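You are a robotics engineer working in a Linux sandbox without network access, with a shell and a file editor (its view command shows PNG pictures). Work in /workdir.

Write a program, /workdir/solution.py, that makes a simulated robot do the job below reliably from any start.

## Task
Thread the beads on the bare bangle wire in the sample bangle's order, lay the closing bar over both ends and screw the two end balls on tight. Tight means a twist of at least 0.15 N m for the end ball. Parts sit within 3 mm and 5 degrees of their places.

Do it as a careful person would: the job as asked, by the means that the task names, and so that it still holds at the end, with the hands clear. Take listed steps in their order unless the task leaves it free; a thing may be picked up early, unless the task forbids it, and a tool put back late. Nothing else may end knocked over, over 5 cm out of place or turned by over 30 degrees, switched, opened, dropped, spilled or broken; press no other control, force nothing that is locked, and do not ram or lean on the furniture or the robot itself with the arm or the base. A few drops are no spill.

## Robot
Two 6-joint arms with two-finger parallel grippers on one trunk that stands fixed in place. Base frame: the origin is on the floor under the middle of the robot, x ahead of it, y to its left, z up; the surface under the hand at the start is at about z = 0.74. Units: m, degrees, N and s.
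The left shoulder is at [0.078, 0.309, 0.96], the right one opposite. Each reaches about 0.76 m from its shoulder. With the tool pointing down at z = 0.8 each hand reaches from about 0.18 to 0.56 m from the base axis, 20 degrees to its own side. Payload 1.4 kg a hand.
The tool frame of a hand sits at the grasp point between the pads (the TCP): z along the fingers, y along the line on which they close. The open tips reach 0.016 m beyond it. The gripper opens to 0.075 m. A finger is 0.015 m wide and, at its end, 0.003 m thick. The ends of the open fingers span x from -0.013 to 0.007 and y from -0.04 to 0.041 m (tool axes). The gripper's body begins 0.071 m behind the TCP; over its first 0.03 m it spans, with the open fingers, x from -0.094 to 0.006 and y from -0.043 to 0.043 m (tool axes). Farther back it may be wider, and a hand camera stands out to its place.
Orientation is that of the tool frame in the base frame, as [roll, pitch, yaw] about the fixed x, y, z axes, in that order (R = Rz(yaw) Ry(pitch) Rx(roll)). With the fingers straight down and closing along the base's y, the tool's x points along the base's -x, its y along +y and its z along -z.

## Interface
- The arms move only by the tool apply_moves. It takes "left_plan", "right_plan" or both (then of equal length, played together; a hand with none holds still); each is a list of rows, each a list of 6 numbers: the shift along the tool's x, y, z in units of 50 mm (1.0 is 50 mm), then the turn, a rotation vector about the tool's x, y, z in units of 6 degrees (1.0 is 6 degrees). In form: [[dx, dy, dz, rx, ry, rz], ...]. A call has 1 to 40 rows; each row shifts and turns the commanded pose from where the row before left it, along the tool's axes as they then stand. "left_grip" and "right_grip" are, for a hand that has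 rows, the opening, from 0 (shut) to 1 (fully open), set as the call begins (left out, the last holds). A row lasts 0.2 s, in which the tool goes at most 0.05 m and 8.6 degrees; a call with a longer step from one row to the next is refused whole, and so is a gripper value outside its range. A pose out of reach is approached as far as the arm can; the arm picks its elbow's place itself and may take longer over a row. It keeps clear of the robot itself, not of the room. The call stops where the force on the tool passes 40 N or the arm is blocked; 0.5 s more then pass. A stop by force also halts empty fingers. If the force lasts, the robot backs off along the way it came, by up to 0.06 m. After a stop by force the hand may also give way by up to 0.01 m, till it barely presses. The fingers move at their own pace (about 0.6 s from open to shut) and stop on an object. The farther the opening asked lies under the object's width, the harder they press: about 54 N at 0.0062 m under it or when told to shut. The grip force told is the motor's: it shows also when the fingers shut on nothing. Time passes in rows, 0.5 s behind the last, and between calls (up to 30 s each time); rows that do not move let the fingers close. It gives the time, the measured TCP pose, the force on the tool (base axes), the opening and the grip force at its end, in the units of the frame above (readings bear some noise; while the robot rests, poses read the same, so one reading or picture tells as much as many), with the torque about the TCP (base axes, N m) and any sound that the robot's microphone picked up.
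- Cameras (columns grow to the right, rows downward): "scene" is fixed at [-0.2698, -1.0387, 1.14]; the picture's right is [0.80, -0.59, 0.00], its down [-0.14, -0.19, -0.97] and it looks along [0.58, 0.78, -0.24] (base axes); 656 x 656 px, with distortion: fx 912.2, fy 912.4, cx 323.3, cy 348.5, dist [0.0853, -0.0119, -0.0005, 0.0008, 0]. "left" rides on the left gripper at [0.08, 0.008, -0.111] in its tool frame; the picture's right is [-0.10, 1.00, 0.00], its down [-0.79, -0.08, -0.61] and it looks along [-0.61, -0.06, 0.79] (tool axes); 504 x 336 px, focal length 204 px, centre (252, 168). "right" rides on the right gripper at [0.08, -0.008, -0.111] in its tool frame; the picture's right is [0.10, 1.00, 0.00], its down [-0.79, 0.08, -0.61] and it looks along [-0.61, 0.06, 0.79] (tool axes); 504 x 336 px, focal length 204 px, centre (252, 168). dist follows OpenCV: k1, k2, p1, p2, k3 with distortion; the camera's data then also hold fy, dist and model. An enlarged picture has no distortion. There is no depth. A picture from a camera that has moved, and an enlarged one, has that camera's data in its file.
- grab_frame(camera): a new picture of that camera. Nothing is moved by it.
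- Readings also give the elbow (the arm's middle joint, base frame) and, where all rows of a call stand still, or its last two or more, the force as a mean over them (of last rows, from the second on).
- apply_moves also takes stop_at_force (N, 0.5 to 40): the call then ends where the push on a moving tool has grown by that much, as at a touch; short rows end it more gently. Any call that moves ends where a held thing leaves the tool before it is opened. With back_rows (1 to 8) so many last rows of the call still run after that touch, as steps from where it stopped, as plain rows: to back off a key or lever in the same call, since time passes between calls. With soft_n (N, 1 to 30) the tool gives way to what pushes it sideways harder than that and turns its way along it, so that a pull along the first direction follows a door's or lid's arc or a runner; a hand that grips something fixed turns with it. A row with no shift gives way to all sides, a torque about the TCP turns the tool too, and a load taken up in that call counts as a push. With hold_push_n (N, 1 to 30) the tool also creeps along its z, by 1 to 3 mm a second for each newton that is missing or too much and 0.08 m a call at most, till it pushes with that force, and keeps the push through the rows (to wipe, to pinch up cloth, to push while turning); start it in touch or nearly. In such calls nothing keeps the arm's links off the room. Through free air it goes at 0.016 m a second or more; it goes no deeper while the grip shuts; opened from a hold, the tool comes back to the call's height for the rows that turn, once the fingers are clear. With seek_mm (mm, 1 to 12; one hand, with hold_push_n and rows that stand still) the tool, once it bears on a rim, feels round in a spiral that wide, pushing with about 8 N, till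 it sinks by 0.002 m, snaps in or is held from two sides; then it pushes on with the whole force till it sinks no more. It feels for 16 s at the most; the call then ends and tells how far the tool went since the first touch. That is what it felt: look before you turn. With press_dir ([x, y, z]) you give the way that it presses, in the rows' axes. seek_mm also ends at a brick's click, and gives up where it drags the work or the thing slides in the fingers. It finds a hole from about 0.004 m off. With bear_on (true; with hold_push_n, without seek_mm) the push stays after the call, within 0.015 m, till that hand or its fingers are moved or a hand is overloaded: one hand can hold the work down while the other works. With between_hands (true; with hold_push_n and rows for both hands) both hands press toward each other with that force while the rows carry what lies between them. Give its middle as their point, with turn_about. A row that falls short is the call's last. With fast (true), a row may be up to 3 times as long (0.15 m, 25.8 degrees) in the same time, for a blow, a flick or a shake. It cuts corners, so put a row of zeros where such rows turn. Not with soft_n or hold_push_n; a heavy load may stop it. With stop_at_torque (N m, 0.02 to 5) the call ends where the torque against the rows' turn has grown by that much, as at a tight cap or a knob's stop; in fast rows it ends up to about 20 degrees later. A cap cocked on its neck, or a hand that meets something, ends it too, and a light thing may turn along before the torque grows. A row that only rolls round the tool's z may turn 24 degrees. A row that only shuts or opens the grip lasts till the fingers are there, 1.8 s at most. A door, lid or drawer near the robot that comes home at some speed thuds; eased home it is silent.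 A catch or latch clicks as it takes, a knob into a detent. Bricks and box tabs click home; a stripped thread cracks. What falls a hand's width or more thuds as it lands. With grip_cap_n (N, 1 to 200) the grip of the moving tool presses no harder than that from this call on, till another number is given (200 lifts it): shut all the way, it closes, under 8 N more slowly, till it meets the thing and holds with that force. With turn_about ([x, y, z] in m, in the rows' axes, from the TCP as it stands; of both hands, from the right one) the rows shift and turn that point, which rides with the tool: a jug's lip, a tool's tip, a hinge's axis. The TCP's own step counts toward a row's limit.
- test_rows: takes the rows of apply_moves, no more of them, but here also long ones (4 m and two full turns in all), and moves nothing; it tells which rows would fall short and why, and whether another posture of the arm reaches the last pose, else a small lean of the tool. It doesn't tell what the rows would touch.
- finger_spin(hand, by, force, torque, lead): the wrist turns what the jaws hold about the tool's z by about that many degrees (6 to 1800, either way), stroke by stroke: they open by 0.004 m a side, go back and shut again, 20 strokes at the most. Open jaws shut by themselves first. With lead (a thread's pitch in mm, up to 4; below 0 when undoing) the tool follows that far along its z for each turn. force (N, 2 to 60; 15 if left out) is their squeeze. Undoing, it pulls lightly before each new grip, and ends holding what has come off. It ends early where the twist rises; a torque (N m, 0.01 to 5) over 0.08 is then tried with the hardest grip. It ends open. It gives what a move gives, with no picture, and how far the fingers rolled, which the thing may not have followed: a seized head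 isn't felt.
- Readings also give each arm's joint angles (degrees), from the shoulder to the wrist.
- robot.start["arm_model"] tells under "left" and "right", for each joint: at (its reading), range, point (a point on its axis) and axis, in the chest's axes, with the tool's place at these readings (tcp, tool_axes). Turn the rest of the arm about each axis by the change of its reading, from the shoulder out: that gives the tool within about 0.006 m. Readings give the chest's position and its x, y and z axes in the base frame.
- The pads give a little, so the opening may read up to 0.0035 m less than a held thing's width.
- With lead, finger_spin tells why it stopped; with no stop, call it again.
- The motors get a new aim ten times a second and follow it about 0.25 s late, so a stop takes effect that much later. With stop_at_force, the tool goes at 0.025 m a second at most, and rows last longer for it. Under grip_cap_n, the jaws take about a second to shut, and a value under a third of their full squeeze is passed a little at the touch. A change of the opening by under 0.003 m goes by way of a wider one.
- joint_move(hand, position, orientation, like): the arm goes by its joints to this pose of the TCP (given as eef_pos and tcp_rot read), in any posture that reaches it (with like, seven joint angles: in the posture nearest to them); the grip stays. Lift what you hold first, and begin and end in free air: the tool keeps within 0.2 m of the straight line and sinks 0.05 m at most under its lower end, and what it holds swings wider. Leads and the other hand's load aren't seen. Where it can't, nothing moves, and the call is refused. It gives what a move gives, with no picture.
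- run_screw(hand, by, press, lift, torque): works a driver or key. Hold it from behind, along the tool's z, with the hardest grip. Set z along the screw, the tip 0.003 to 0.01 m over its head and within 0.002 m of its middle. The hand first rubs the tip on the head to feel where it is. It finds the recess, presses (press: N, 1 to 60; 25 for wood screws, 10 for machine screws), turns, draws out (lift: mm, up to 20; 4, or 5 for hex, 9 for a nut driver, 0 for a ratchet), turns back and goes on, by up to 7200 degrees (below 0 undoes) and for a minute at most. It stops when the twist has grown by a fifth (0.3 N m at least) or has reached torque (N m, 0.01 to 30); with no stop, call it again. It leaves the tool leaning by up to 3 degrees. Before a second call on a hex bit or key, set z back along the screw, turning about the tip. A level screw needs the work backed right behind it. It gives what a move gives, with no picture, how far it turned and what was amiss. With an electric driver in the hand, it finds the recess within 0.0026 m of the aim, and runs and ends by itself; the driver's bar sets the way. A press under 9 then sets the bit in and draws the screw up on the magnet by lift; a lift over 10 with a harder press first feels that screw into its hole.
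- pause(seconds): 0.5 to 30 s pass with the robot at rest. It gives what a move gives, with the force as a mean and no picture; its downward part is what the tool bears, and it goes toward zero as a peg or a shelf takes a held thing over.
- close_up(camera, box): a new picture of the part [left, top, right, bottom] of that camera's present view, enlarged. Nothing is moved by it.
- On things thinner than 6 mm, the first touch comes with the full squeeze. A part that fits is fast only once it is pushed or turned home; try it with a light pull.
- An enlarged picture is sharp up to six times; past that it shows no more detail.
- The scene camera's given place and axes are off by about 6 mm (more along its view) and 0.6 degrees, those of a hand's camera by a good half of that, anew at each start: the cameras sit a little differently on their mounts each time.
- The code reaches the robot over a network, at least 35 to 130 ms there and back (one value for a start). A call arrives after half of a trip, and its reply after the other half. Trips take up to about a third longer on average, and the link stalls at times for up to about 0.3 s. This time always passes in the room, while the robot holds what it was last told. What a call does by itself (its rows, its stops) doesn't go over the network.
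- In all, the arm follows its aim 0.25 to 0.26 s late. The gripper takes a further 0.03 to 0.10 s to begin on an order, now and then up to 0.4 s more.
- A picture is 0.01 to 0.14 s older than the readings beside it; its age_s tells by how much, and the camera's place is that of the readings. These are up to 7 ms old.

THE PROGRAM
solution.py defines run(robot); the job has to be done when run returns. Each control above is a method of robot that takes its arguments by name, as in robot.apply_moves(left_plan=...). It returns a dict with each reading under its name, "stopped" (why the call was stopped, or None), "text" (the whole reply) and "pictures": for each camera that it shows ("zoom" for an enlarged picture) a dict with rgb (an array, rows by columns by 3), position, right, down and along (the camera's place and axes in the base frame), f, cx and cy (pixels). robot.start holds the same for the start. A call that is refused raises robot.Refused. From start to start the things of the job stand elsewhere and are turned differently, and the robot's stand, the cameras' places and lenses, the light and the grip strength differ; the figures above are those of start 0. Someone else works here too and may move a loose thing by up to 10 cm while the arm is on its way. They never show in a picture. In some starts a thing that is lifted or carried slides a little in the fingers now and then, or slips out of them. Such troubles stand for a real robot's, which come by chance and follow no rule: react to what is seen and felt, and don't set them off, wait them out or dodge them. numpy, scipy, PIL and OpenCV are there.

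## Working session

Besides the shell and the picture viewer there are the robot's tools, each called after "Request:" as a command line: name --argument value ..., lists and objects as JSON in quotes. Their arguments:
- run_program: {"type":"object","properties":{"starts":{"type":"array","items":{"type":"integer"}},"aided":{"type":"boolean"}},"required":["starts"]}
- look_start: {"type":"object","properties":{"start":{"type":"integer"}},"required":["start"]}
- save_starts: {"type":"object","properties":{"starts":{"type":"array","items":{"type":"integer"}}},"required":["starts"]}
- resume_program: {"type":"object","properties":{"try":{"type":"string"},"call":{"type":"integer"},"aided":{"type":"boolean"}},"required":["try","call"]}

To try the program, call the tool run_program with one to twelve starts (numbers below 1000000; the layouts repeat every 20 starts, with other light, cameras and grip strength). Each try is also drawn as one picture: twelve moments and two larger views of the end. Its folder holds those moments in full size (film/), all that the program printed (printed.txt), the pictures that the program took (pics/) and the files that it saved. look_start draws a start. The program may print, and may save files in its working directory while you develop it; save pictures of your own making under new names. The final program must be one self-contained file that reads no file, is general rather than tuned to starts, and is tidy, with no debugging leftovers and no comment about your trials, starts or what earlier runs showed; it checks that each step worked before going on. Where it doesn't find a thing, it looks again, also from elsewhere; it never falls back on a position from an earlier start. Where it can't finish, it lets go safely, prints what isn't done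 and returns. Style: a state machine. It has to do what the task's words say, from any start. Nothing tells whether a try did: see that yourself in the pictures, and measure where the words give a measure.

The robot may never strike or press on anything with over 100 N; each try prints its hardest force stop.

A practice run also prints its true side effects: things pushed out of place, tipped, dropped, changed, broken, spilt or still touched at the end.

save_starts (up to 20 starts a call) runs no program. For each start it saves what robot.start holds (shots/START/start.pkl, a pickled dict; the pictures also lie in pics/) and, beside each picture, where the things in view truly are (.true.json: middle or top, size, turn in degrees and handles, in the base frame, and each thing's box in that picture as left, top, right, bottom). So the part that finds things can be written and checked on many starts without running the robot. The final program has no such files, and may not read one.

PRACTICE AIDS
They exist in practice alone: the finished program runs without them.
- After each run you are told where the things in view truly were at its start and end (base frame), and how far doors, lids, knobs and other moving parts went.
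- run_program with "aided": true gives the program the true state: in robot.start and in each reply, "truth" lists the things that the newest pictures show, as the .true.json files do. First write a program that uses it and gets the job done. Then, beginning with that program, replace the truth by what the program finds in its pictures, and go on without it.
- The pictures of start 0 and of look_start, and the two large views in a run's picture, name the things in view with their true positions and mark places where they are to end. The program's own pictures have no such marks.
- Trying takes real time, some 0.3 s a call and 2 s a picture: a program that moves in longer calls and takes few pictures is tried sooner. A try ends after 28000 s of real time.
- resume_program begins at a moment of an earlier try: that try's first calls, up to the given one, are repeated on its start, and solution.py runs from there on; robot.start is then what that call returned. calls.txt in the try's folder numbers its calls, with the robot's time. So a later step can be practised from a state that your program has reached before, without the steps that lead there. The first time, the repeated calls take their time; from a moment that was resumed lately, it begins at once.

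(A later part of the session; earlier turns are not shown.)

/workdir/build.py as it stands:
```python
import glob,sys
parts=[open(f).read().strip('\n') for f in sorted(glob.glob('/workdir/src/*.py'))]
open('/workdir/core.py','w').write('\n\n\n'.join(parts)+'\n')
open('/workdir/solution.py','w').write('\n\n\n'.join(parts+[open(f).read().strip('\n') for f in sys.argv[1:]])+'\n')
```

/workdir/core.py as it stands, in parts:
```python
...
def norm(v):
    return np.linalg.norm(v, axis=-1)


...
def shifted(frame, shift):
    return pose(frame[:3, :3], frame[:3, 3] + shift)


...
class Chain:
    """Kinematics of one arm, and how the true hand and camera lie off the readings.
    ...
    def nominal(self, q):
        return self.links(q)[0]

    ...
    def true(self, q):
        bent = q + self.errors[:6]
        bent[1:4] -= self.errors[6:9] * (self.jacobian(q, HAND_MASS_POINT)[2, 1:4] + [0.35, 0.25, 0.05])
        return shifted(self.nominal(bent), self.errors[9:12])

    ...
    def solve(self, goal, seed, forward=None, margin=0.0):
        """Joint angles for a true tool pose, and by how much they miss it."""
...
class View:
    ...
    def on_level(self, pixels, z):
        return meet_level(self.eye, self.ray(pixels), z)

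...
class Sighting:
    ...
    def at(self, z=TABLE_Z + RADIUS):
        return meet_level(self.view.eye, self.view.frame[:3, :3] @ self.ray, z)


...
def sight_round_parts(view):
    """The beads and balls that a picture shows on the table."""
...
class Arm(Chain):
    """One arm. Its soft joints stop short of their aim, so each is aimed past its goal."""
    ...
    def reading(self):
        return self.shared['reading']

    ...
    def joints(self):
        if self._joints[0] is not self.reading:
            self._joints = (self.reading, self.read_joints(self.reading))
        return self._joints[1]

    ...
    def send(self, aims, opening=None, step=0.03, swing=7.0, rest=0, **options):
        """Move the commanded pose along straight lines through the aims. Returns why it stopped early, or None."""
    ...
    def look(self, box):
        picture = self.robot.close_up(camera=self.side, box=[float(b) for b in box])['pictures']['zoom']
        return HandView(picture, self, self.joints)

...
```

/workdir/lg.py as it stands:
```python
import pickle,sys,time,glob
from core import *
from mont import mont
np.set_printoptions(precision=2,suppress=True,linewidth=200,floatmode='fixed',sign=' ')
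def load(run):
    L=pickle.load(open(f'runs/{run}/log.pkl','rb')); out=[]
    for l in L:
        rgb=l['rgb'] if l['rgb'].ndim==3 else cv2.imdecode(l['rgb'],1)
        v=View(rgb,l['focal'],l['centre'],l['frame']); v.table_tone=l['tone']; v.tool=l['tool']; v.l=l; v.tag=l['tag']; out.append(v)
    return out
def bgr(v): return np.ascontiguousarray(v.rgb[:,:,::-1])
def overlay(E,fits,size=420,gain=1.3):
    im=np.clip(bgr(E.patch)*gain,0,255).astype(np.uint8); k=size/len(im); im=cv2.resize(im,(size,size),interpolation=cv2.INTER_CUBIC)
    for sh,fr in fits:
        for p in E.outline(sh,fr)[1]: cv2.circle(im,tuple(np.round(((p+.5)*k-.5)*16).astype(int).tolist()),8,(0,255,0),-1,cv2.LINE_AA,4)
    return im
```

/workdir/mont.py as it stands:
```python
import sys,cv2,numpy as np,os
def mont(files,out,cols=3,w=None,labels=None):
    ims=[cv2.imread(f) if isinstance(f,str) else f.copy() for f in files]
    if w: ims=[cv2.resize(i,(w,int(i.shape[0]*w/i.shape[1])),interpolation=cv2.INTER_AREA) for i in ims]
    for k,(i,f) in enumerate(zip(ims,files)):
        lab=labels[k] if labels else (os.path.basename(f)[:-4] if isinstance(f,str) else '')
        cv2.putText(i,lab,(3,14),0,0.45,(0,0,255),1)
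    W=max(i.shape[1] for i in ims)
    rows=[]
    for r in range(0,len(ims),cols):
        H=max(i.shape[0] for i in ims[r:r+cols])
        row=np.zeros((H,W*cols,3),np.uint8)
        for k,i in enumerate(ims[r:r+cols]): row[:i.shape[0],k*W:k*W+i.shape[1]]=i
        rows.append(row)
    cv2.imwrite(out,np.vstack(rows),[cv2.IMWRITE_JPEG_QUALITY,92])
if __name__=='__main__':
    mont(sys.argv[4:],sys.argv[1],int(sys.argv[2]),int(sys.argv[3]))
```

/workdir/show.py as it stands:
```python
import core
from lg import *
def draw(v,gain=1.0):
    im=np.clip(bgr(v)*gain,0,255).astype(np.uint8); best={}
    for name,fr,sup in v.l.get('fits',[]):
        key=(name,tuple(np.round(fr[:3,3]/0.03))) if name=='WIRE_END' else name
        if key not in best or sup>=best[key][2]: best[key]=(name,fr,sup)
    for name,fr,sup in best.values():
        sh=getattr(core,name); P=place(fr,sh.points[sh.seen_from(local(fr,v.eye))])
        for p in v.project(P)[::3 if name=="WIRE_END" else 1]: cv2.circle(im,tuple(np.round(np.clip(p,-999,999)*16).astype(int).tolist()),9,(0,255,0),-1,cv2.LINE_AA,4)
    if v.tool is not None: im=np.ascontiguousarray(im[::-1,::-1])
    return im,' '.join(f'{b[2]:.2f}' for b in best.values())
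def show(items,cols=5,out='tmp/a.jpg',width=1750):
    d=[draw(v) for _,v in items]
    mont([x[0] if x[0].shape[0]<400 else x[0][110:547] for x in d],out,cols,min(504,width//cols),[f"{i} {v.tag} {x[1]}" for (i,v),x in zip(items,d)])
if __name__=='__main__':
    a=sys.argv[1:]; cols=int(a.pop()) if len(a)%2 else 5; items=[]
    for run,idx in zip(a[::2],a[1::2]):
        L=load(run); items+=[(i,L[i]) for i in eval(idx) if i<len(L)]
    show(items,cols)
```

View /workdir/tmp/a.jpg

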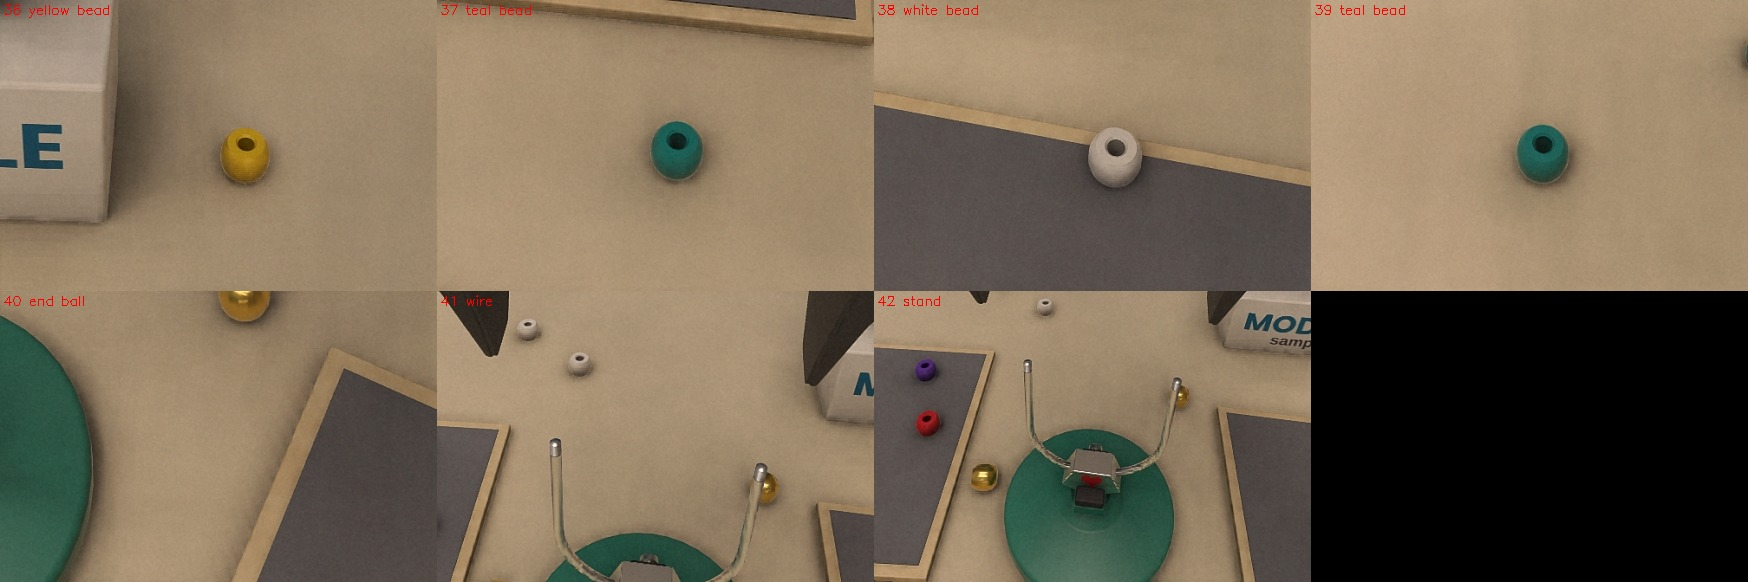

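```bash
cd /workdir && tail -9 runs/014_start7/calls.txt | tr '\n' ';'; ls runs/014_start7/pics | tail -8; cat runs/014_start7/pics/072*.json; echo; python3 - <<'E'
from lg import *
L=load('014_start7')
for i in (39,40,41,42):
    v=L[i]; print(i,v.eye,np.degrees(v.l['joints']),v.centre,v.focal,[(g.kind,(g.at()*1e3).round().tolist()) for g in sight_round_parts(v)], v.l.get('truth',{}).get('centre'))
print(L[40].on_level([503-282,335-8],.7475)*1e3)
E
cat an15.py
```

```text
68 74.2 s close_up;69 76.9 s apply_moves;70 77.0 s close_up;71 80.0 s apply_moves;72 80.1 s close_up;73 81.7 s apply_moves;74 81.7 s close_up;75 81.8 s close_up;76 84.8 s apply_moves;080_zoom.json
080_zoom.png
083_zoom.json
083_zoom.png
085_zoom.json
085_zoom.png
086_zoom.json
086_zoom.png

39 [ 0.14 -0.28  1.06] [ 19.19 -24.92 128.34  59.82  90.06   7.86] [ 300.70  622.90] 1227.0 [('teal', [305.0, -243.0, 748.0])] [0.308, -0.237, 0.746]
40 [ 0.43 -0.17  1.06] [ 21.64  52.69  30.55  77.94  89.43   4.50] [ 294.70  667.90] 1227.0 [] [0.592, -0.11, 0.747]
41 [ 0.34 -0.06  1.03] [  34.40   36.46   63.78   60.17  101.39   35.32] [ 258.10  348.20] 706.0 [('teal', [517.0, -41.0, 748.0]), ('white', [651.0, -4.0, 748.0]), ('white', [681.0, 40.0, 748.0])] None
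42 [ 0.34 -0.06  1.03] [  34.40   36.46   63.78   60.17  101.39   35.32] [ 247.00  384.90] 511.3 [('red', [522.0, 54.0, 748.0]), ('purple', [566.0, 74.0, 748.0]), ('ball', [490.0, 5.0, 748.0]), ('white', [655.0, -2.0, 748.0]), ('white', [644.0, -228.0, 748.0])] None
[641.73 -98.66 747.50]
from lg import *
import core
def data(name,runs):
    out=[]
    for r in runs:
        for v in load(r):
            for n,fr,sup in v.l.get('fits',[]):
                if n==name and sup>0.7 and v.l['width']>0.025 and (v.tag.endswith('pick') or name=='BALL'): out.append((Edges(v,fr[:3,3],0.0125),fr))
    return out
def calib(D,make,p,fix):
    p=np.array(p,float)
    for it in range(6):
        sh=make(p); H=np.eye(len(p))*30; g=np.zeros(len(p)); sup=[];tl=[];zs=[]
        for k,(E,fr) in enumerate(D):
            f=E.fit(sh,pose(np.eye(3),fr[:3,3]),tilt=3); fr=f.frame; D[k]=(E,fr); sup.append(f.support); tl.append(np.degrees(f.axis@unit((fr[:3,3]-E.view.eye)*[1,1,0]))); zs.append(fr[2,3])
            m,c,J=E.misses(sh,fr,3); seen=sh.seen_from(local(fr,E.view.eye)); w=c/(1+(m/0.8)**2)
            Jp=np.array([np.sum(((make(p+1e-4*e).points-sh.points)[seen]@fr[:3,:3].T)*J[:,:3],1)/1e-4 for e in np.eye(len(p))]).T
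            A=(J.T*w)@J+np.eye(6)*1e-1; B=(J.T*w)@Jp; Ai=np.linalg.inv(A)
            H+=(Jp.T*w)@Jp-B.T@Ai@B; g+=(Jp.T*w)@m-B.T@Ai@((J.T*w)@m)
        for i in fix: H[i,i]+=1e9
        p+=np.linalg.solve(H,g)*1.3; print(p,round(np.mean(sup),3),'tilt',np.round([np.mean(tl),np.std(tl)],2))
    print(np.round(np.array(zs)*1e3,1))
D=data('BALL',['009_start0','009_start6','012_start0','012_start6','008_start9']); print(len(D))
calib(D,lambda p:Shape.of(lathe([(0,p[1])]+list(p.reshape(-1,2))+[(0,p[-1])],(1,))),np.ravel([(5.35,-7.5),(7.4,-4.2),(8,-1.2),(8,2.0),(7.0,5.2),(3.9,7.9)]),[1,4])
D=data('BEAD',['009_start0','009_start6','008_start9','008_start1']); print(len(D))
calib(D[::2],lambda p:Shape.of(lathe([(0,-p[1]),(p[0],-p[1]),(p[2],-p[3]),(p[4],-p[5]),(p[4],p[5]),(p[2],p[3]),(p[0],p[1]),(0,p[1])],(1,6))+[rim(p[6]/1e3,p[1]/1e3*UP,UP)]),[6.15,6,7.55,3.7,8,1.3,3.55],[4])cat: 'runs/014_start7/pics/072*.json': No such file or directory
```

```bash
cd /workdir && python3 - <<'E'
from lg import *
import json
L=load('014_start7'); T=json.load(open('shots/7/pics/000_scene.true.json'))['things']
for i in list(range(8,28))+list(range(33,43)):
    v=L[i]; e=[]
    for g in sight_round_parts(v):
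        c=[g.at(t['centre'][2])-t['centre'] for t in T if g.kind in t['name']]
        if c and min(norm(c))<0.06: e.append(min(c,key=norm)[:2]*1e3)
    print(i,v.tag[:6],np.degrees(v.l['joints']).round().astype(int).tolist(),np.round(e).astype(int).tolist()[:6])
for f in ('080','083','085'): print(open(f'runs/014_start7/pics/{f}_zoom.json').read().replace('\n','').replace(' ',''))
E
```

```text
8 l surv [23, -8, 121, 15, 89, -1] [[-2, -9], [-1, -12], [-3, -11], [-1, -5]]
9 l surv [23, -8, 121, 15, 89, -1] [[2, -6], [2, -7]]
10 l surv [29, -7, 111, 42, 92, 3] [[-3, -7], [-5, -7], [-4, -8], [-1, -6], [-2, -6], [-2, -7]]
11 l surv [29, -7, 111, 42, 92, 3] [[1, -6], [3, -8], [5, -8]]
12 l surv [42, 24, 71, 85, 90, -3] [[-6, -8], [-3, -6], [-3, -5]]
13 l surv [42, 24, 71, 85, 90, -3] [[0, -3], [-1, -6], [-3, -5], [-3, -6]]
14 r surv [0, 8, 93, 85, 90, 0] [[-4, -8]]
15 r surv [0, 8, 93, 85, 90, 0] [[-4, -8], [-6, -7], [-4, -5], [-3, -7]]
16 r surv [0, 33, 61, 77, 90, 0] [[-3, -10], [-4, -9]]
17 r surv [0, 33, 61, 77, 90, 0] [[-3, -7], [-1, -7], [-2, -8], [-1, -10], [-3, -6], [-2, -9]]
18 r surv [0, 31, 65, 59, 90, 0] [[-4, -12]]
19 r surv [0, 31, 65, 59, 90, 0] [[0, -8], [-2, -10], [-3, -11], [-2, -10], [-1, -12]]
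20 r surv [29, 32, 60, 66, 89, -1] [[-4, -9], [-2, -9], [-2, -8], [0, -8]]
21 r surv [29, 32, 60, 66, 89, -1] [[-1, -2], [0, 0], [-1, -5], [0, -6], [-3, -6], [0, -8]]
22 r surv [23, -8, 120, 16, 89, -1] [[-2, -11]]
23 r surv [23, -8, 120, 16, 89, -1] [[1, -3], [0, -8], [-1, -9], [-2, -11], [2, -11]]
24 r surv [29, -7, 111, 41, 92, 3] [[-3, -8], [-4, -11], [-3, -10], [-2, -10], [-4, -10], [-1, -10]]
25 r surv [29, -7, 111, 41, 92, 3] [[0, -3], [0, -1], [0, -7], [-2, -6], [-3, -4], [-1, -6]]
26 r surv [42, 24, 71, 85, 90, -3] [[-3, -8], [-5, -9], [-3, -9], [-3, -6], [-4, -10], [-3, -9]]
27 r surv [42, 24, 71, 85, 90, -3] [[-3, -4]]
33 wire [49, 43, 55, 57, 120, 40] [[-2, -8], [-4, -5], [3, -7]]
34 stand [49, 43, 55, 57, 120, 40] [[-1, -6], [-2, -8], [2, -7]]
35 white  [-4, 16, 91, 57, 89, 5] [[-4, -9]]
36 yellow [-1, 40, 55, 57, 90, 4] [[-4, -10]]
37 teal b [3, -14, 121, 55, 90, 6] [[-2, -8]]
38 white  [7, 35, 63, 65, 90, 5] [[-3, -8]]
39 teal b [19, -25, 128, 60, 90, 8] [[-2, -6]]
40 end ba [22, 53, 31, 78, 89, 5] []
41 wire [34, 36, 64, 60, 101, 35] [[-29, -18], [1, 25]]
42 stand [34, 36, 64, 60, 101, 35] [[-19, -18], [-16, -14], [-24, -17]]
{"position":[0.1324,-0.2651,1.0411],"right":[-0.293,0.9561,0.0098],"down":[0.5581,0.1626,0.8137],"along":[0.7763,0.2438,-0.5813],"f":1227.0,"cx":301.2,"cy":623.4,"age_s":0.026}
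{"position":[0.4239,-0.1529,1.0437],"right":[-0.3891,0.9212,0.0026],"down":[0.5073,0.2118,0.8354],"along":[0.7689,0.3264,-0.5497],"f":1227.0,"cx":295.2,"cy":668.4,"age_s":0.036}
{"position":[0.3411,-0.0434,1.0189],"right":[-0.049,0.9988,0.0045],"down":[0.4957,0.0205,0.8682],"along":[0.8671,0.0448,-0.4961],"f":706.0,"cx":258.6,"cy":348.7,"age_s":0.051}
```

```bash
cd /workdir && cat runs/014_start7/pics/086_zoom.json | tr -d ' \n'; echo; ls runs/014_start7/pics | grep png | tail -14 | tr '\n' ' '; cat runs/014_start7/printed.txt; python3 - <<'E'
from lg import *
import json
for s in (1,2,3,6,7,8,11,15,16,17):
  L=load(f'014_start{s}'); T=json.load(open(f'shots/{s}/pics/000_scene.true.json'))['things']; out=[]
  for i,v in enumerate(L):
    if i<28: continue
    e=[]
    for g in sight_round_parts(v):
        c=[g.at(t['centre'][2])-t['centre'] for t in T if g.kind in t['name']]
        if c and min(norm(c))<0.06: e.append(min(c,key=norm)[:2]*1e3)
    if e: out.append((i,round(np.degrees(v.l['joints'][2])),np.median(e,0)))
  m=np.median([o[2] for o in out],0)
  print(s,[(i,j,(e-m).round().astype(int).tolist()) for i,j,e in out if j<40 or norm(e-m)>5])
E
```

```text
{"position":[0.3414,-0.0431,1.0185],"right":[-0.049,0.9988,0.0062],"down":[0.4934,0.0189,0.8696],"along":[0.8685,0.0456,-0.4938],"f":511.3,"cx":247.5,"cy":385.4,"age_s":0.035}
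056_zoom.png 058_zoom.png 061_zoom.png 063_zoom.png 066_zoom.png 067_zoom.png 071_zoom.png 073_zoom.png 075_zoom.png 078_zoom.png 080_zoom.png 083_zoom.png 085_zoom.png 086_zoom.png [489.88 -60.03]
1 [(30, 67, [-2, 5]), (33, 38, [2, 1]), (34, 38, [2, 1]), (35, 91, [0, -5]), (36, 118, [0, -6]), (40, 84, [28, -9]), (41, 36, [-1, 2])]
2 [(30, 34, [0, 1]), (31, 34, [-1, 0])]
3 []
6 [(29, 97, [1, 6]), (31, 39, [-3, 3]), (32, 39, [-2, 3])]
7 [(31, 107, [2, 5]), (41, 64, [-12, 10]), (42, 64, [-17, -10])]
8 [(28, 36, [-3, 0])]
11 [(28, 32, [0, 0]), (41, 39, [0, 0]), (42, 39, [-1, 0])]
15 [(28, 121, [1, 6]), (30, 30, [1, 3]), (31, 30, [1, 3]), (40, 108, [0, 6])]
16 [(42, 37, [-2, 0]), (43, 37, [-2, 0])]
17 [(30, 114, [3, 5]), (31, 61, [2, 5]), (38, 33, [0, -1])]
```

```bash
cd /workdir && python3 show.py 014_start1 "range(39,43)" 4; python3 - <<'E'
from lg import *
L=load('014_start1')
for i in (39,40,41):
    v=L[i]; print(i,v.eye,np.degrees(v.l['joints']),[(g.kind,(g.at()*1e3).round().tolist()) for g in sight_round_parts(v)], v.l.get('truth',{}).get('centre'))
for s in (1,7):
  M=pickle.load(open(f'runs/014_start{s}/moves.pkl','rb'))
  for m in M[-6:]: print(s,np.degrees(m[4]-m[3]),np.degrees(m[5]-m[4]),np.degrees(m[6]))
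E
```

```text
39 [ 0.36 -0.23  1.05] [ 13.55  29.23  72.99  65.06  90.13   2.77] [('teal', [534.0, -195.0, 748.0])] [0.531, -0.195, 0.753]
40 [ 0.39 -0.21  1.01] [ 16.98  23.78  84.37  38.74  91.03   3.41] [('white', [694.0, -119.0, 748.0]), ('white', [761.0, -143.0, 748.0]), ('white', [759.0, -162.0, 748.0]), ('white', [746.0, -154.0, 748.0]), ('white', [745.0, -174.0, 748.0]), ('white', [750.0, -138.0, 748.0])] [0.696, -0.121, 0.746]
41 [ 0.41 -0.17  1.05] [ 21.43  50.71  36.13  79.65  90.26   2.74] [('white', [576.0, -103.0, 748.0])] [0.577, -0.106, 0.746]
1 [ 4.08 -9.15  7.74  1.06  0.17 -0.03] [ 0.09 -0.69  0.34  0.22  0.24 -0.11] [ 0.12  0.48 -0.28 -0.07 -0.00  0.30]
1 [ -6.64  41.91 -48.26   6.31  -0.50  -1.14] [-0.17  0.33 -0.14  0.11 -0.27 -0.42] [ 0.18  0.00 -0.04  0.08  0.16  0.22]
1 [  3.33  -5.40  11.44 -26.52   0.78   0.22] [ 0.10 -0.05 -0.06  0.19  0.13  0.41] [ 0.03  0.29 -0.16  0.17 -0.07 -0.15]
1 [  4.56  26.87 -47.97  41.16  -0.67  -0.40] [-0.11  0.05 -0.27 -0.24 -0.10 -0.28] [ 0.12  0.24 -0.22  0.34  0.03  0.21]
1 [ 12.21  -9.42  17.69 -14.39  11.92  30.99] [ 0.10 -0.05  0.31 -0.09 -0.15  0.15] [ 0.02  0.29 -0.45  0.13 -0.05 -0.03]
1 [-42.10 -43.96  50.53   2.10 -13.33 -40.05] [-0.03 -0.80  0.72 -0.49  0.16 -0.00] [ 0.10  0.25 -0.18  0.06 -0.18  0.10]
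7 [  4.66 -53.76  65.83  -1.77   0.02   1.53] [-0.30 -0.34  0.23 -0.50 -0.06 -0.20] [ 0.02  0.28 -0.36  0.21  0.04  0.10]
7 [  3.51  49.02 -59.05  10.35  -0.20  -0.99] [ 0.34 -0.26  0.84 -0.49  0.07  0.38] [-0.23 -0.01 -0.16 -0.22 -0.01 -0.07]
7 [ 12.11 -60.17  65.78  -5.31   0.59   2.73] [-0.05  0.21 -0.62  0.27 -0.16  0.10] [ 0.08 -0.25  0.61 -0.67  0.06  0.28]
7 [  2.56  77.60 -96.50  18.62  -0.45  -2.94] [-0.11  0.02 -1.29 -0.50 -0.18 -0.41] [ 0.04 -0.08  0.08 -0.44 -0.08  0.37]
7 [ 12.59 -17.78  33.14 -20.15  11.89  30.60] [ 0.17  1.54  0.09  2.38  0.08  0.22] [-0.06 -0.06 -1.11 -0.90 -0.25 -0.01]
7 [-42.32 -41.89  42.73   4.11 -13.58 -40.27] [-0.18 -1.52  1.31 -1.35  0.28 -0.23] [ 0.10  1.36 -1.03  1.29 -0.17  0.19]
```

View /workdir/tmp/a.jpg

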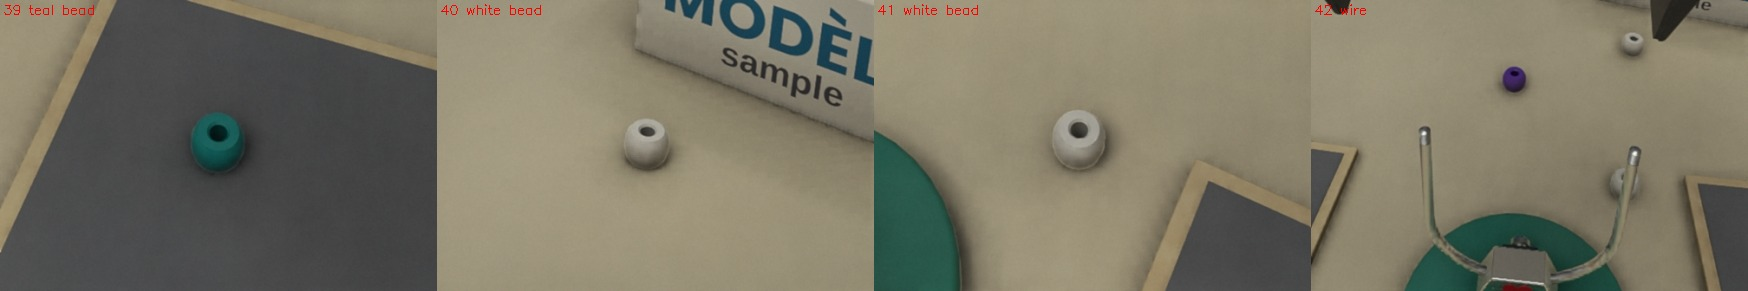

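```bash
cd /workdir && cat > solution.py <<'E'
import numpy as np, cv2
def run(robot):
    print([k for k in robot.start if not k.startswith(('left','right'))], list(robot.start['pictures']))
    for i in range(14):
        r=robot.close_up(camera='right',box=[170,0,330,107]); p=r['pictures']['zoom']; im=p['rgb'].astype(float)
        m=(im[...,0]>2.6*im[...,2]+10); ys,xs=np.nonzero(m)
        print(r['clock'],p.get('age_s'),r['right_joint angles'],r['right_force'],round(np.median(xs)),round(np.median(ys)))
        if i>=7: robot.pause(seconds=0.5*(i-6))
E
```

```text
(no output)
```

Request:
resume_program --try "014_start7" --call 71

```text
start 7: the program crashed; ended at 80 s after 1 calls; force stops 0; side effects: none; picture: runs/015_start7/film.png
truly, at the start (base frame, m): teal bead middle [0.308, -0.237, 0.746], turned -103.0 degrees; white bead middle [0.576, -0.255, 0.753], turned -122.0 degrees; pink bead middle [0.415, -0.024, 0.746], turned 133.0 degrees; yellow bead middle [0.69, -0.328, 0.746], turned 57.0 degrees; white bead middle [0.682, 0.015, 0.746], turned 50.0 degrees; purple bead middle [0.352, 0.317, 0.746], turned 39.0 degrees; teal bead middle [0.368, -0.297, 0.746], turned -44.0 degrees; white bead middle [0.714, 0.062, 0.746], turned 110.0 degrees; pink bead middle [0.346, 0.002, 0.746], turned 38.0 degrees; yellow bead middle [0.408, 0.223, 0.746], turned 150.0 degrees; white bead middle [0.496, -0.344, 0.753], turned -109.0 degrees; purple bead middle [0.581, 0.09, 0.753], turned 112.0 degrees; closing bar middle [0.417, 0.389, 0.758], turned -104.0 degrees; end ball middle [0.506, 0.019, 0.748], turned 8.0 degrees; end ball middle [0.592, -0.11, 0.747], turned 78.0 degrees; red bead middle [0.451, -0.171, 0.753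], turned -90.0 degrees
truly, at the end (base frame, m): teal bead middle [0.308, -0.237, 0.746], turned -103.0 degrees; white bead middle [0.576, -0.255, 0.753], turned -122.0 degrees; pink bead middle [0.415, -0.024, 0.746], turned 133.0 degrees; yellow bead middle [0.69, -0.328, 0.746], turned 57.0 degrees; white bead middle [0.682, 0.015, 0.746], turned 50.0 degrees; purple bead middle [0.352, 0.317, 0.746], turned 39.0 degrees; teal bead middle [0.368, -0.297, 0.746], turned -44.0 degrees; white bead middle [0.714, 0.062, 0.746], turned 110.0 degrees; pink bead middle [0.346, 0.002, 0.746], turned 38.0 degrees; yellow bead middle [0.408, 0.223, 0.746], turned 150.0 degrees; white bead middle [0.496, -0.344, 0.753], turned -109.0 degrees; purple bead middle [0.581, 0.09, 0.753], turned 112.0 degrees; closing bar middle [0.417, 0.389, 0.758], turned -104.0 degrees; end ball middle [0.506, 0.019, 0.748], turned 8.0 degrees; end ball middle [0.592, -0.11, 0.747], turned 78.0 degrees; bare bangle wire middle [0.498, -0.05, 0.821], turned -90.0 degrees
['stopped', 'text', 'clock', 'chest position', 'chest axes', 'pictures', 'arm_model'] []
Traceback (most recent call last):
  File "solution.py", line 7, in run
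    print(r['clock'],p.get('age_s'),r['right_joint angles'],r['right_force'],round(np.median(xs)),round(np.median(ys)))
          ~^^^^^^^^^
KeyError: 'clock'
```

```bash
cd /workdir && cat > solution.py <<'E'
import numpy as np, cv2
def run(robot):
    print(robot.start['text'][-700:])
    for i in range(14):
        r=robot.close_up(camera='right',box=[170,0,330,107]); p=r['pictures']['zoom']; im=p['rgb'].astype(float)
        m=(im[...,0]>2.6*im[...,2]+10); ys,xs=np.nonzero(m)
        print(np.round(p['along'],4),round(np.median(xs)),round(np.median(ys)))
        if i>=7: r=robot.pause(seconds=0.5*(i-6)); print('  ',r['clock'],r['right_joint angles'],r['right_force'],r['right_moment'])
E
```

```text
(no output)
```

Request:
resume_program --try "014_start7" --call 71

```text
start 7: the program ran to its end; ended at 99 s after 21 calls; force stops 0; side effects: none; picture: runs/016_start7/film.png
truly, at the start (base frame, m): teal bead middle [0.308, -0.237, 0.746], turned -103.0 degrees; white bead middle [0.576, -0.255, 0.753], turned -122.0 degrees; pink bead middle [0.415, -0.024, 0.746], turned 133.0 degrees; yellow bead middle [0.69, -0.328, 0.746], turned 57.0 degrees; white bead middle [0.682, 0.015, 0.746], turned 50.0 degrees; purple bead middle [0.352, 0.317, 0.746], turned 39.0 degrees; teal bead middle [0.368, -0.297, 0.746], turned -44.0 degrees; white bead middle [0.714, 0.062, 0.746], turned 110.0 degrees; pink bead middle [0.346, 0.002, 0.746], turned 38.0 degrees; yellow bead middle [0.408, 0.223, 0.746], turned 150.0 degrees; white bead middle [0.496, -0.344, 0.753], turned -109.0 degrees; purple bead middle [0.581, 0.09, 0.753], turned 112.0 degrees; closing bar middle [0.417, 0.389, 0.758], turned -104.0 degrees; end ball middle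 [0.506, 0.019, 0.748], turned 8.0 degrees; end ball middle [0.592, -0.11, 0.747], turned 78.0 degrees; red bead middle [0.451, -0.171, 0.753], turned -90.0 degrees
truly, at the end (base frame, m): teal bead middle [0.308, -0.237, 0.746], turned -103.0 degrees; white bead middle [0.576, -0.255, 0.753], turned -122.0 degrees; pink bead middle [0.415, -0.024, 0.746], turned 133.0 degrees; yellow bead middle [0.69, -0.328, 0.746], turned 57.0 degrees; white bead middle [0.682, 0.015, 0.746], turned 50.0 degrees; purple bead middle [0.352, 0.317, 0.746], turned 39.0 degrees; teal bead middle [0.368, -0.297, 0.746], turned -44.0 degrees; white bead middle [0.714, 0.062, 0.746], turned 110.0 degrees; pink bead middle [0.346, 0.002, 0.746], turned 38.0 degrees; yellow bead middle [0.408, 0.223, 0.746], turned 150.0 degrees; white bead middle [0.496, -0.344, 0.753], turned -109.0 degrees; purple bead middle [0.581, 0.09, 0.753], turned 112.0 degrees; closing bar middle [0.417, 0.389, 0.758], turned -104.0 degrees; end ball middle [0.506, 0.019, 0.748], turned 8.0 degrees; end ball middle [0.592, -0.11, 0.747], turned 78.0 degrees; bare bangle wire middle [0.498, -0.05, 0.821], turned -90.0 degrees
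9857]
left_tcp_rot: [179.2, 5.5, 178.3]
left_force: [-1.0, 0.0, -0.6]
left_moment: [0.05, -0.01, 0.01]
left_width: 0.0749
left_gripper_force: 0.0
left_joint angles: [-7.6, 0.8, 0.0, 101.8, 71.8, 89.9, -9.3]
left_elbow: [0.083, 0.303, 1.224]
right_eef_pos: [0.5253, -0.1099, 0.9664]
right_tcp_rot: [177.9, 18.7, -163.1]
right_force: [-13.2, -5.3, -5.0]
right_moment: [0.05, -0.23, -0.04]
right_width: 0.0749
right_gripper_force: 0.0
right_joint angles: [21.6, 53.1, 0.0, 29.9, 78.3, 89.4, 4.5]
right_elbow: [0.2749, -0.215, 1.1188]
right joints allow a turn about the tool's z of: [110.0, -120.0]
chest position: [0.0001, 0.0001, 0.9599]
chest axes: [[1.0, 0.0, 0.0], [0.0, 1.0, 0.0], [0.0, 0.0, 1.0]]
[ 0.7687  0.3265 -0.55  ] 455 266
[ 0.7695  0.3268 -0.5486] 456 270
[ 0.7723  0.3281 -0.5441] 456 273
[ 0.7751  0.3287 -0.5397] 457 273
[ 0.7779  0.3302 -0.5347] 457 272
[ 0.7814  0.3313 -0.5287] 457 271
[ 0.7841  0.3325 -0.5241] 457 269
[ 0.7826  0.3322 -0.5264] 458 264
   81.5 [21.7, 52.6, 0.0, 30.9, 76.1, 89.4, 4.5] [-15.5, -6.3, -7.8] [0.17, -0.48, 0.0]
[ 0.7819  0.3318 -0.5279] 229 253
   83.1 [21.7, 52.6, 0.0, 30.4, 76.1, 89.4, 4.5] [-14.0, -7.0, -6.3] [0.17, -0.44, -0.03]
[ 0.7858  0.3338 -0.5207] 231 227
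   85.2 [21.7, 52.7, 0.0, 30.4, 76.1, 89.4, 4.5] [-13.0, -6.2, -5.7] [0.18, -0.45, -0.05]
[ 0.7859  0.334  -0.5204] 231 226
   87.8 [21.7, 52.7, 0.0, 30.3, 76.1, 89.4, 4.5] [-13.7, -5.3, -6.1] [0.18, -0.51, -0.02]
[ 0.7861  0.3343 -0.52  ] 230 226
   90.9 [21.7, 52.7, 0.0, 30.2, 76.1, 89.4, 4.5] [-12.4, -4.5, -5.5] [0.12, -0.45, -0.03]
[ 0.7862  0.3346 -0.5196] 230 226
   94.5 [21.7, 52.8, 0.0, 30.2, 76.1, 89.4, 4.5] [-12.6, -4.1, -4.6] [0.17, -0.49, -0.04]
[ 0.7864  0.3349 -0.5191] 230 225
   98.6 [21.7, 52.8, 0.0, 30.1, 76.1, 89.4, 4.5] [-11.1, -4.7, -4.9] [0.14, -0.47, -0.02]
```

```bash
cd /workdir && cat > exp.py <<'E'
def experiment(robot):
    robot.start['pictures']={'right':robot.grab_frame(camera='right')['pictures']['right']}
    arm=Arm(robot,'right',{'reading':robot.start})
    qa=arm.joints; qb=np.radians([21.64,52.69,30.55,76.94,89.43,4.50]); qc=qb+np.radians([0,5,-10,-10,0,0])
    def watch(tag):
        out=[];V=[]
        for i in range(4):
            V.append(arm.look([130,0,370,160])); out.append(np.degrees(arm.joints[1:4])); arm.shared['reading']=robot.pause(seconds=0.5+i*.5)
        g=[cv2.cvtColor(v.rgb,cv2.COLOR_RGB2GRAY)[:250].astype(np.float32) for v in V]; w=cv2.createHanningWindow(g[0].shape[::-1],cv2.CV_32F)
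        print(tag,np.array([np.degrees(cv2.phaseCorrelate(a.copy(),g[-1].copy(),w)[0][1]/V[0].focal*.85) for a in g[:3]]),(np.array(out)-out[-1])[:3].sum(1),arm.reading['right_force'])
    def go(q,how):
        q0=arm.solve(arm.aim,arm.joints,arm.nominal)[0]
        if how=='line': arm.send([arm.nominal(q)],rest=1)
        elif how=='slowline': arm.send([arm.nominal(q)],rest=1,step=.015)
        else:
            n=int(np.degrees(np.abs(q-q0).max())/how)+1; arm.send([arm.nominal(q0+(q-q0)*t) for t in np.linspace(0,1,n+1)[1:]],rest=1)
    for how in ('line','slowline',8,4):
        go(qb,how); watch(f'{how} b'); go(qa,how); watch(f'{how} a')
    go(qc,4); watch('4 c'); go(qb,4); watch('4 b'); go(qc,'line'); watch('line c'); go(qa,'line'); watch('line a')
E
python3 build.py dev.py exp.py
```

```text
(no output)
```

Request:
resume_program --try "014_start7" --call 69

```text
start 7: the program ran to its end; ended at 214 s after 109 calls; force stops 1, the hardest at 40 N; side effects: none; picture: runs/017_start7/film.png
truly, at the start (base frame, m): teal bead middle [0.308, -0.237, 0.746], turned -103.0 degrees; white bead middle [0.576, -0.255, 0.753], turned -122.0 degrees; pink bead middle [0.415, -0.024, 0.746], turned 133.0 degrees; yellow bead middle [0.69, -0.328, 0.746], turned 57.0 degrees; white bead middle [0.682, 0.015, 0.746], turned 50.0 degrees; purple bead middle [0.352, 0.317, 0.746], turned 39.0 degrees; teal bead middle [0.368, -0.297, 0.746], turned -44.0 degrees; white bead middle [0.714, 0.062, 0.746], turned 110.0 degrees; pink bead middle [0.346, 0.002, 0.746], turned 38.0 degrees; yellow bead middle [0.408, 0.223, 0.746], turned 150.0 degrees; white bead middle [0.496, -0.344, 0.753], turned -109.0 degrees; purple bead middle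 [0.581, 0.09, 0.753], turned 112.0 degrees; closing bar middle [0.417, 0.389, 0.758], turned -104.0 degrees; end ball middle [0.506, 0.019, 0.748], turned 8.0 degrees; end ball middle [0.592, -0.11, 0.747], turned 78.0 degrees; red bead middle [0.451, -0.171, 0.753], turned -90.0 degrees
truly, at the end (base frame, m): teal bead middle [0.308, -0.237, 0.746], turned -103.0 degrees; white bead middle [0.576, -0.255, 0.753], turned -122.0 degrees; pink bead middle [0.415, -0.024, 0.746], turned 133.0 degrees; yellow bead middle [0.69, -0.328, 0.746], turned 57.0 degrees; white bead middle [0.682, 0.015, 0.746], turned 50.0 degrees; purple bead middle [0.352, 0.317, 0.746], turned 39.0 degrees; teal bead middle [0.368, -0.297, 0.746], turned -44.0 degrees; white bead middle [0.714, 0.062, 0.746], turned 110.0 degrees; pink bead middle [0.346, 0.002, 0.746], turned 38.0 degrees; yellow bead middle [0.408, 0.223, 0.746], turned 150.0 degrees; white bead middle [0.496, -0.344, 0.753], turned -109.0 degrees; purple bead middle [0.581, 0.09, 0.753], turned 112.0 degrees; closing bar middle [0.417, 0.389, 0.758], turned -104.0 degrees; end ball middle [0.506, 0.019, 0.748], turned 8.0 degrees; end ball middle [0.592, -0.11, 0.747], turned 78.0 degrees; small parts board middle [0.417, 0.389, 0.748], turned -104.0 degrees
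line b [-5.64 -3.58 -0.03] [-0.30 -1.10 -0.00] [-4.2, -2.8, -2.2]
line a [ 6.21  0.11  0.04] [-0.61 -0.10 -0.10] [2.2, 0.8, 2.7]
slowline b [-5.54  0.31  0.61] [-0.71 -0.10 -0.41] [-0.9, -0.2, 0.4]
slowline a [ 0.03  0.02  0.01] [-0.00 -0.00 -0.00] [0.1, 0.6, 0.2]
8 b [-6.20 -0.04 -0.03] [ 0.20  0.10  0.10] [-10.8, -5.4, -5.2]
8 a [ 0.01  0.02  0.01] [-0.00 -0.00  0.00] [1.2, 1.9, 0.7]
4 b [-2.78 -0.09 -0.05] [ 0.71  0.10  0.10] [-7.0, -2.6, -4.0]
4 a [ 0.01  0.01  0.00] [-0.01 -0.00  0.00] [0.2, 0.0, 0.6]
4 c [-8.65 -1.51  0.04] [-1.61 -1.00 -0.10] [-19.9, -8.5, -8.4]
4 b [ 1.53  0.10  0.06] [-0.40 -0.10 -0.10] [4.3, 1.1, 3.2]
line c [ 3.70  3.82 -0.02] [-7.72 -0.51  0.00] [13.1, 5.6, 2.1]
line a [ 4.73  0.10  0.02] [-0.51  0.00  0.00] [2.0, 1.5, 2.7]
```

```bash
cd /workdir && python3 - <<'E'
from lg import *
F=sorted(glob.glob('runs/016_start7/pics/*zoom.png'))[-14:]
mont([cv2.imread(f) for f in F[:12]],'tmp/a.jpg',6,250,[f[-12:-9] for f in F[:12]])
E
tail -22 runs/016_start7/calls.txt | tr '\n' ';'; cat runs/017_start7/trace.txt; grep -v -e close_up -e pause runs/017_start7/calls.txt | tail -13| tr '\n' ';'
```

```text
71 80.0 s apply_moves;72 80.1 s close_up;73 80.2 s close_up;74 80.2 s close_up;75 80.3 s close_up;76 80.3 s close_up;77 80.4 s close_up;78 80.4 s close_up;79 80.5 s close_up;80 81.5 s pause;81 81.5 s close_up;82 83.1 s pause;83 83.2 s close_up;84 85.2 s pause;85 85.3 s close_up;86 87.8 s pause;87 87.8 s close_up;88 90.9 s pause;89 91.0 s close_up;90 94.5 s pause;91 94.5 s close_up;92 98.6 s pause;70 77.0 s grab_frame;71 79.9 s apply_moves;80 90.3 s apply_moves;89 102.9 s apply_moves;98 115.5 s apply_moves;107 126.6 s apply_moves;116 137.8 s apply_moves;125 151.0 s apply_moves;134 164.2 s apply_moves;143 177.8 s apply_moves;152 186.7 s apply_moves;161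 195.5 s apply_moves;170 206.3 s apply_moves;
```

View /workdir/tmp/a.jpg

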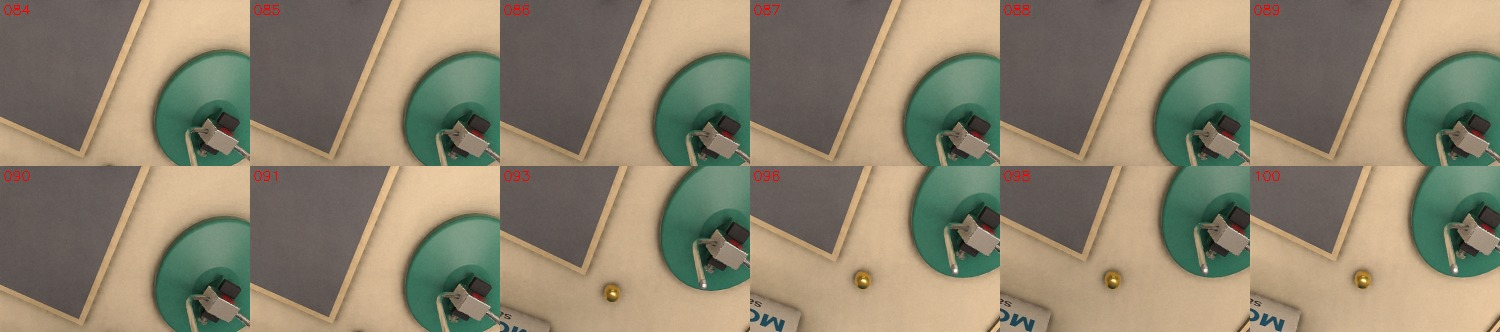

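```bash
cd /workdir; python3 - <<'E'
from lg import *
import json
for s in (1,2,3,6,7,8,11,15,16,17):
  L=load(f'014_start{s}'); T=json.load(open(f'shots/{s}/pics/000_scene.true.json'))['things']; st=pickle.load(open(f'shots/{s}/start.pkl','rb'))
  e=[]
  for v in L[28:39]:
    for g in sight_round_parts(v):
        c=[g.at(t['centre'][2])-t['centre'] for t in T if g.kind in t['name']]
        if c and min(norm(c))<0.06: e.append(min(c,key=norm))
  m=np.median(e,0); out=[]
  for i,v in enumerate(L):
    if np.degrees(v.l['joints'][2])<45 and v.tag!='stand':
        c=Chain(st,v.l['side']); true=shifted(v.tool,-m); q,r=c.solve(true,v.l['joints']); 
        print(s,i,v.l['side'][0],round(np.degrees(v.l['joints'][2])),np.degrees(q-v.l['joints']).round(1),round(r*1e3,1),((true-c.nominal(v.l['joints']))[:3,3]*1e3).round())
E
```

```text
1 33 l 38 [ 0.70  0.40 -1.50  0.60  1.50 -1.70] 0.0 [-1.00 -2.00  4.00]
1 41 r 36 [-0.20  1.20 -2.30  2.10 -0.20 -2.20] 0.0 [-1.00 -3.00 -1.00]
2 30 l 34 [-0.20 -1.10  1.80 -1.40 -0.50 -5.30] 0.0 [ 1.00  4.00  1.00]
3 33 l 42 [ 1.20 -4.40  6.70 -5.60  1.50 -0.00] 0.0 [-1.00 -7.00  6.00]
3 41 r 41 [-1.90  2.00 -3.10  4.10 -2.70 -4.80] 0.0 [  2.00 -16.00  -9.00]
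6 31 l 39 [-0.60 -1.40  2.10 -1.30 -1.20 -2.20] 0.0 [ 1.00  4.00  0.00]
6 36 r 42 [ 0.30  2.20 -4.60  3.60  0.50 -3.80] 0.0 [-1.00 -2.00  2.00]
7 29 l 40 [ 0.10 -6.00 10.00 -7.70 -1.10  1.70] 0.0 [-2.00 -5.00  2.00]
7 40 r 31 [ -0.50  12.50 -22.90  10.10   0.70  -3.30] 10.8 [ 2.00 -9.00 -6.00]
8 28 l 36 [ -1.50   6.10 -10.50   6.90  -1.90  -1.70] 0.0 [ 4.00  8.00 -8.00]
8 32 l 42 [-1.70  2.70 -3.90  3.30 -2.00 -2.00] 0.0 [ 5.00 10.00 -9.00]
8 39 r 42 [ 0.00 -3.80  6.30 -4.90 -0.90 -1.10] 0.0 [-1.00  2.00  3.00]
8 42 r 40 [ 0.20 -3.80  6.30 -4.80 -0.90 -0.90] 0.0 [-2.00  3.00  3.00]
11 28 l 32 [ 0.20  2.10 -4.90  2.80  1.10 -0.10] 0.0 [ 2.00  1.00  2.00]
11 32 l 44 [ 0.30  0.90 -2.40  1.60  1.10 -0.10] 0.0 [ 1.00  1.00  2.00]
11 41 r 39 [-0.40 -2.70  4.70 -2.40 -1.30 -0.90] 0.0 [-3.00 -3.00 -0.00]
15 30 l 30 [-1.00 -2.00  3.60 -1.20 -1.10 -1.70] 0.0 [ 2.00 10.00 -2.00]
16 42 r 37 [-1.10 -3.30  6.10 -3.80 -3.80 -2.80] 0.0 [-2.00 -3.00 -3.00]
17 29 l 43 [-1.40  0.10 -0.10 -0.50 -3.20 -0.70] 0.0 [ 3.00  4.00 -1.00]
17 32 l 33 [-1.50  2.10 -3.80  1.30 -3.00 -0.80] 0.0 [ 5.00  5.00 -1.00]
17 38 r 33 [-0.20  0.10 -0.30  0.80  0.30  0.40] 0.0 [-2.00 -3.00 -1.00]
```

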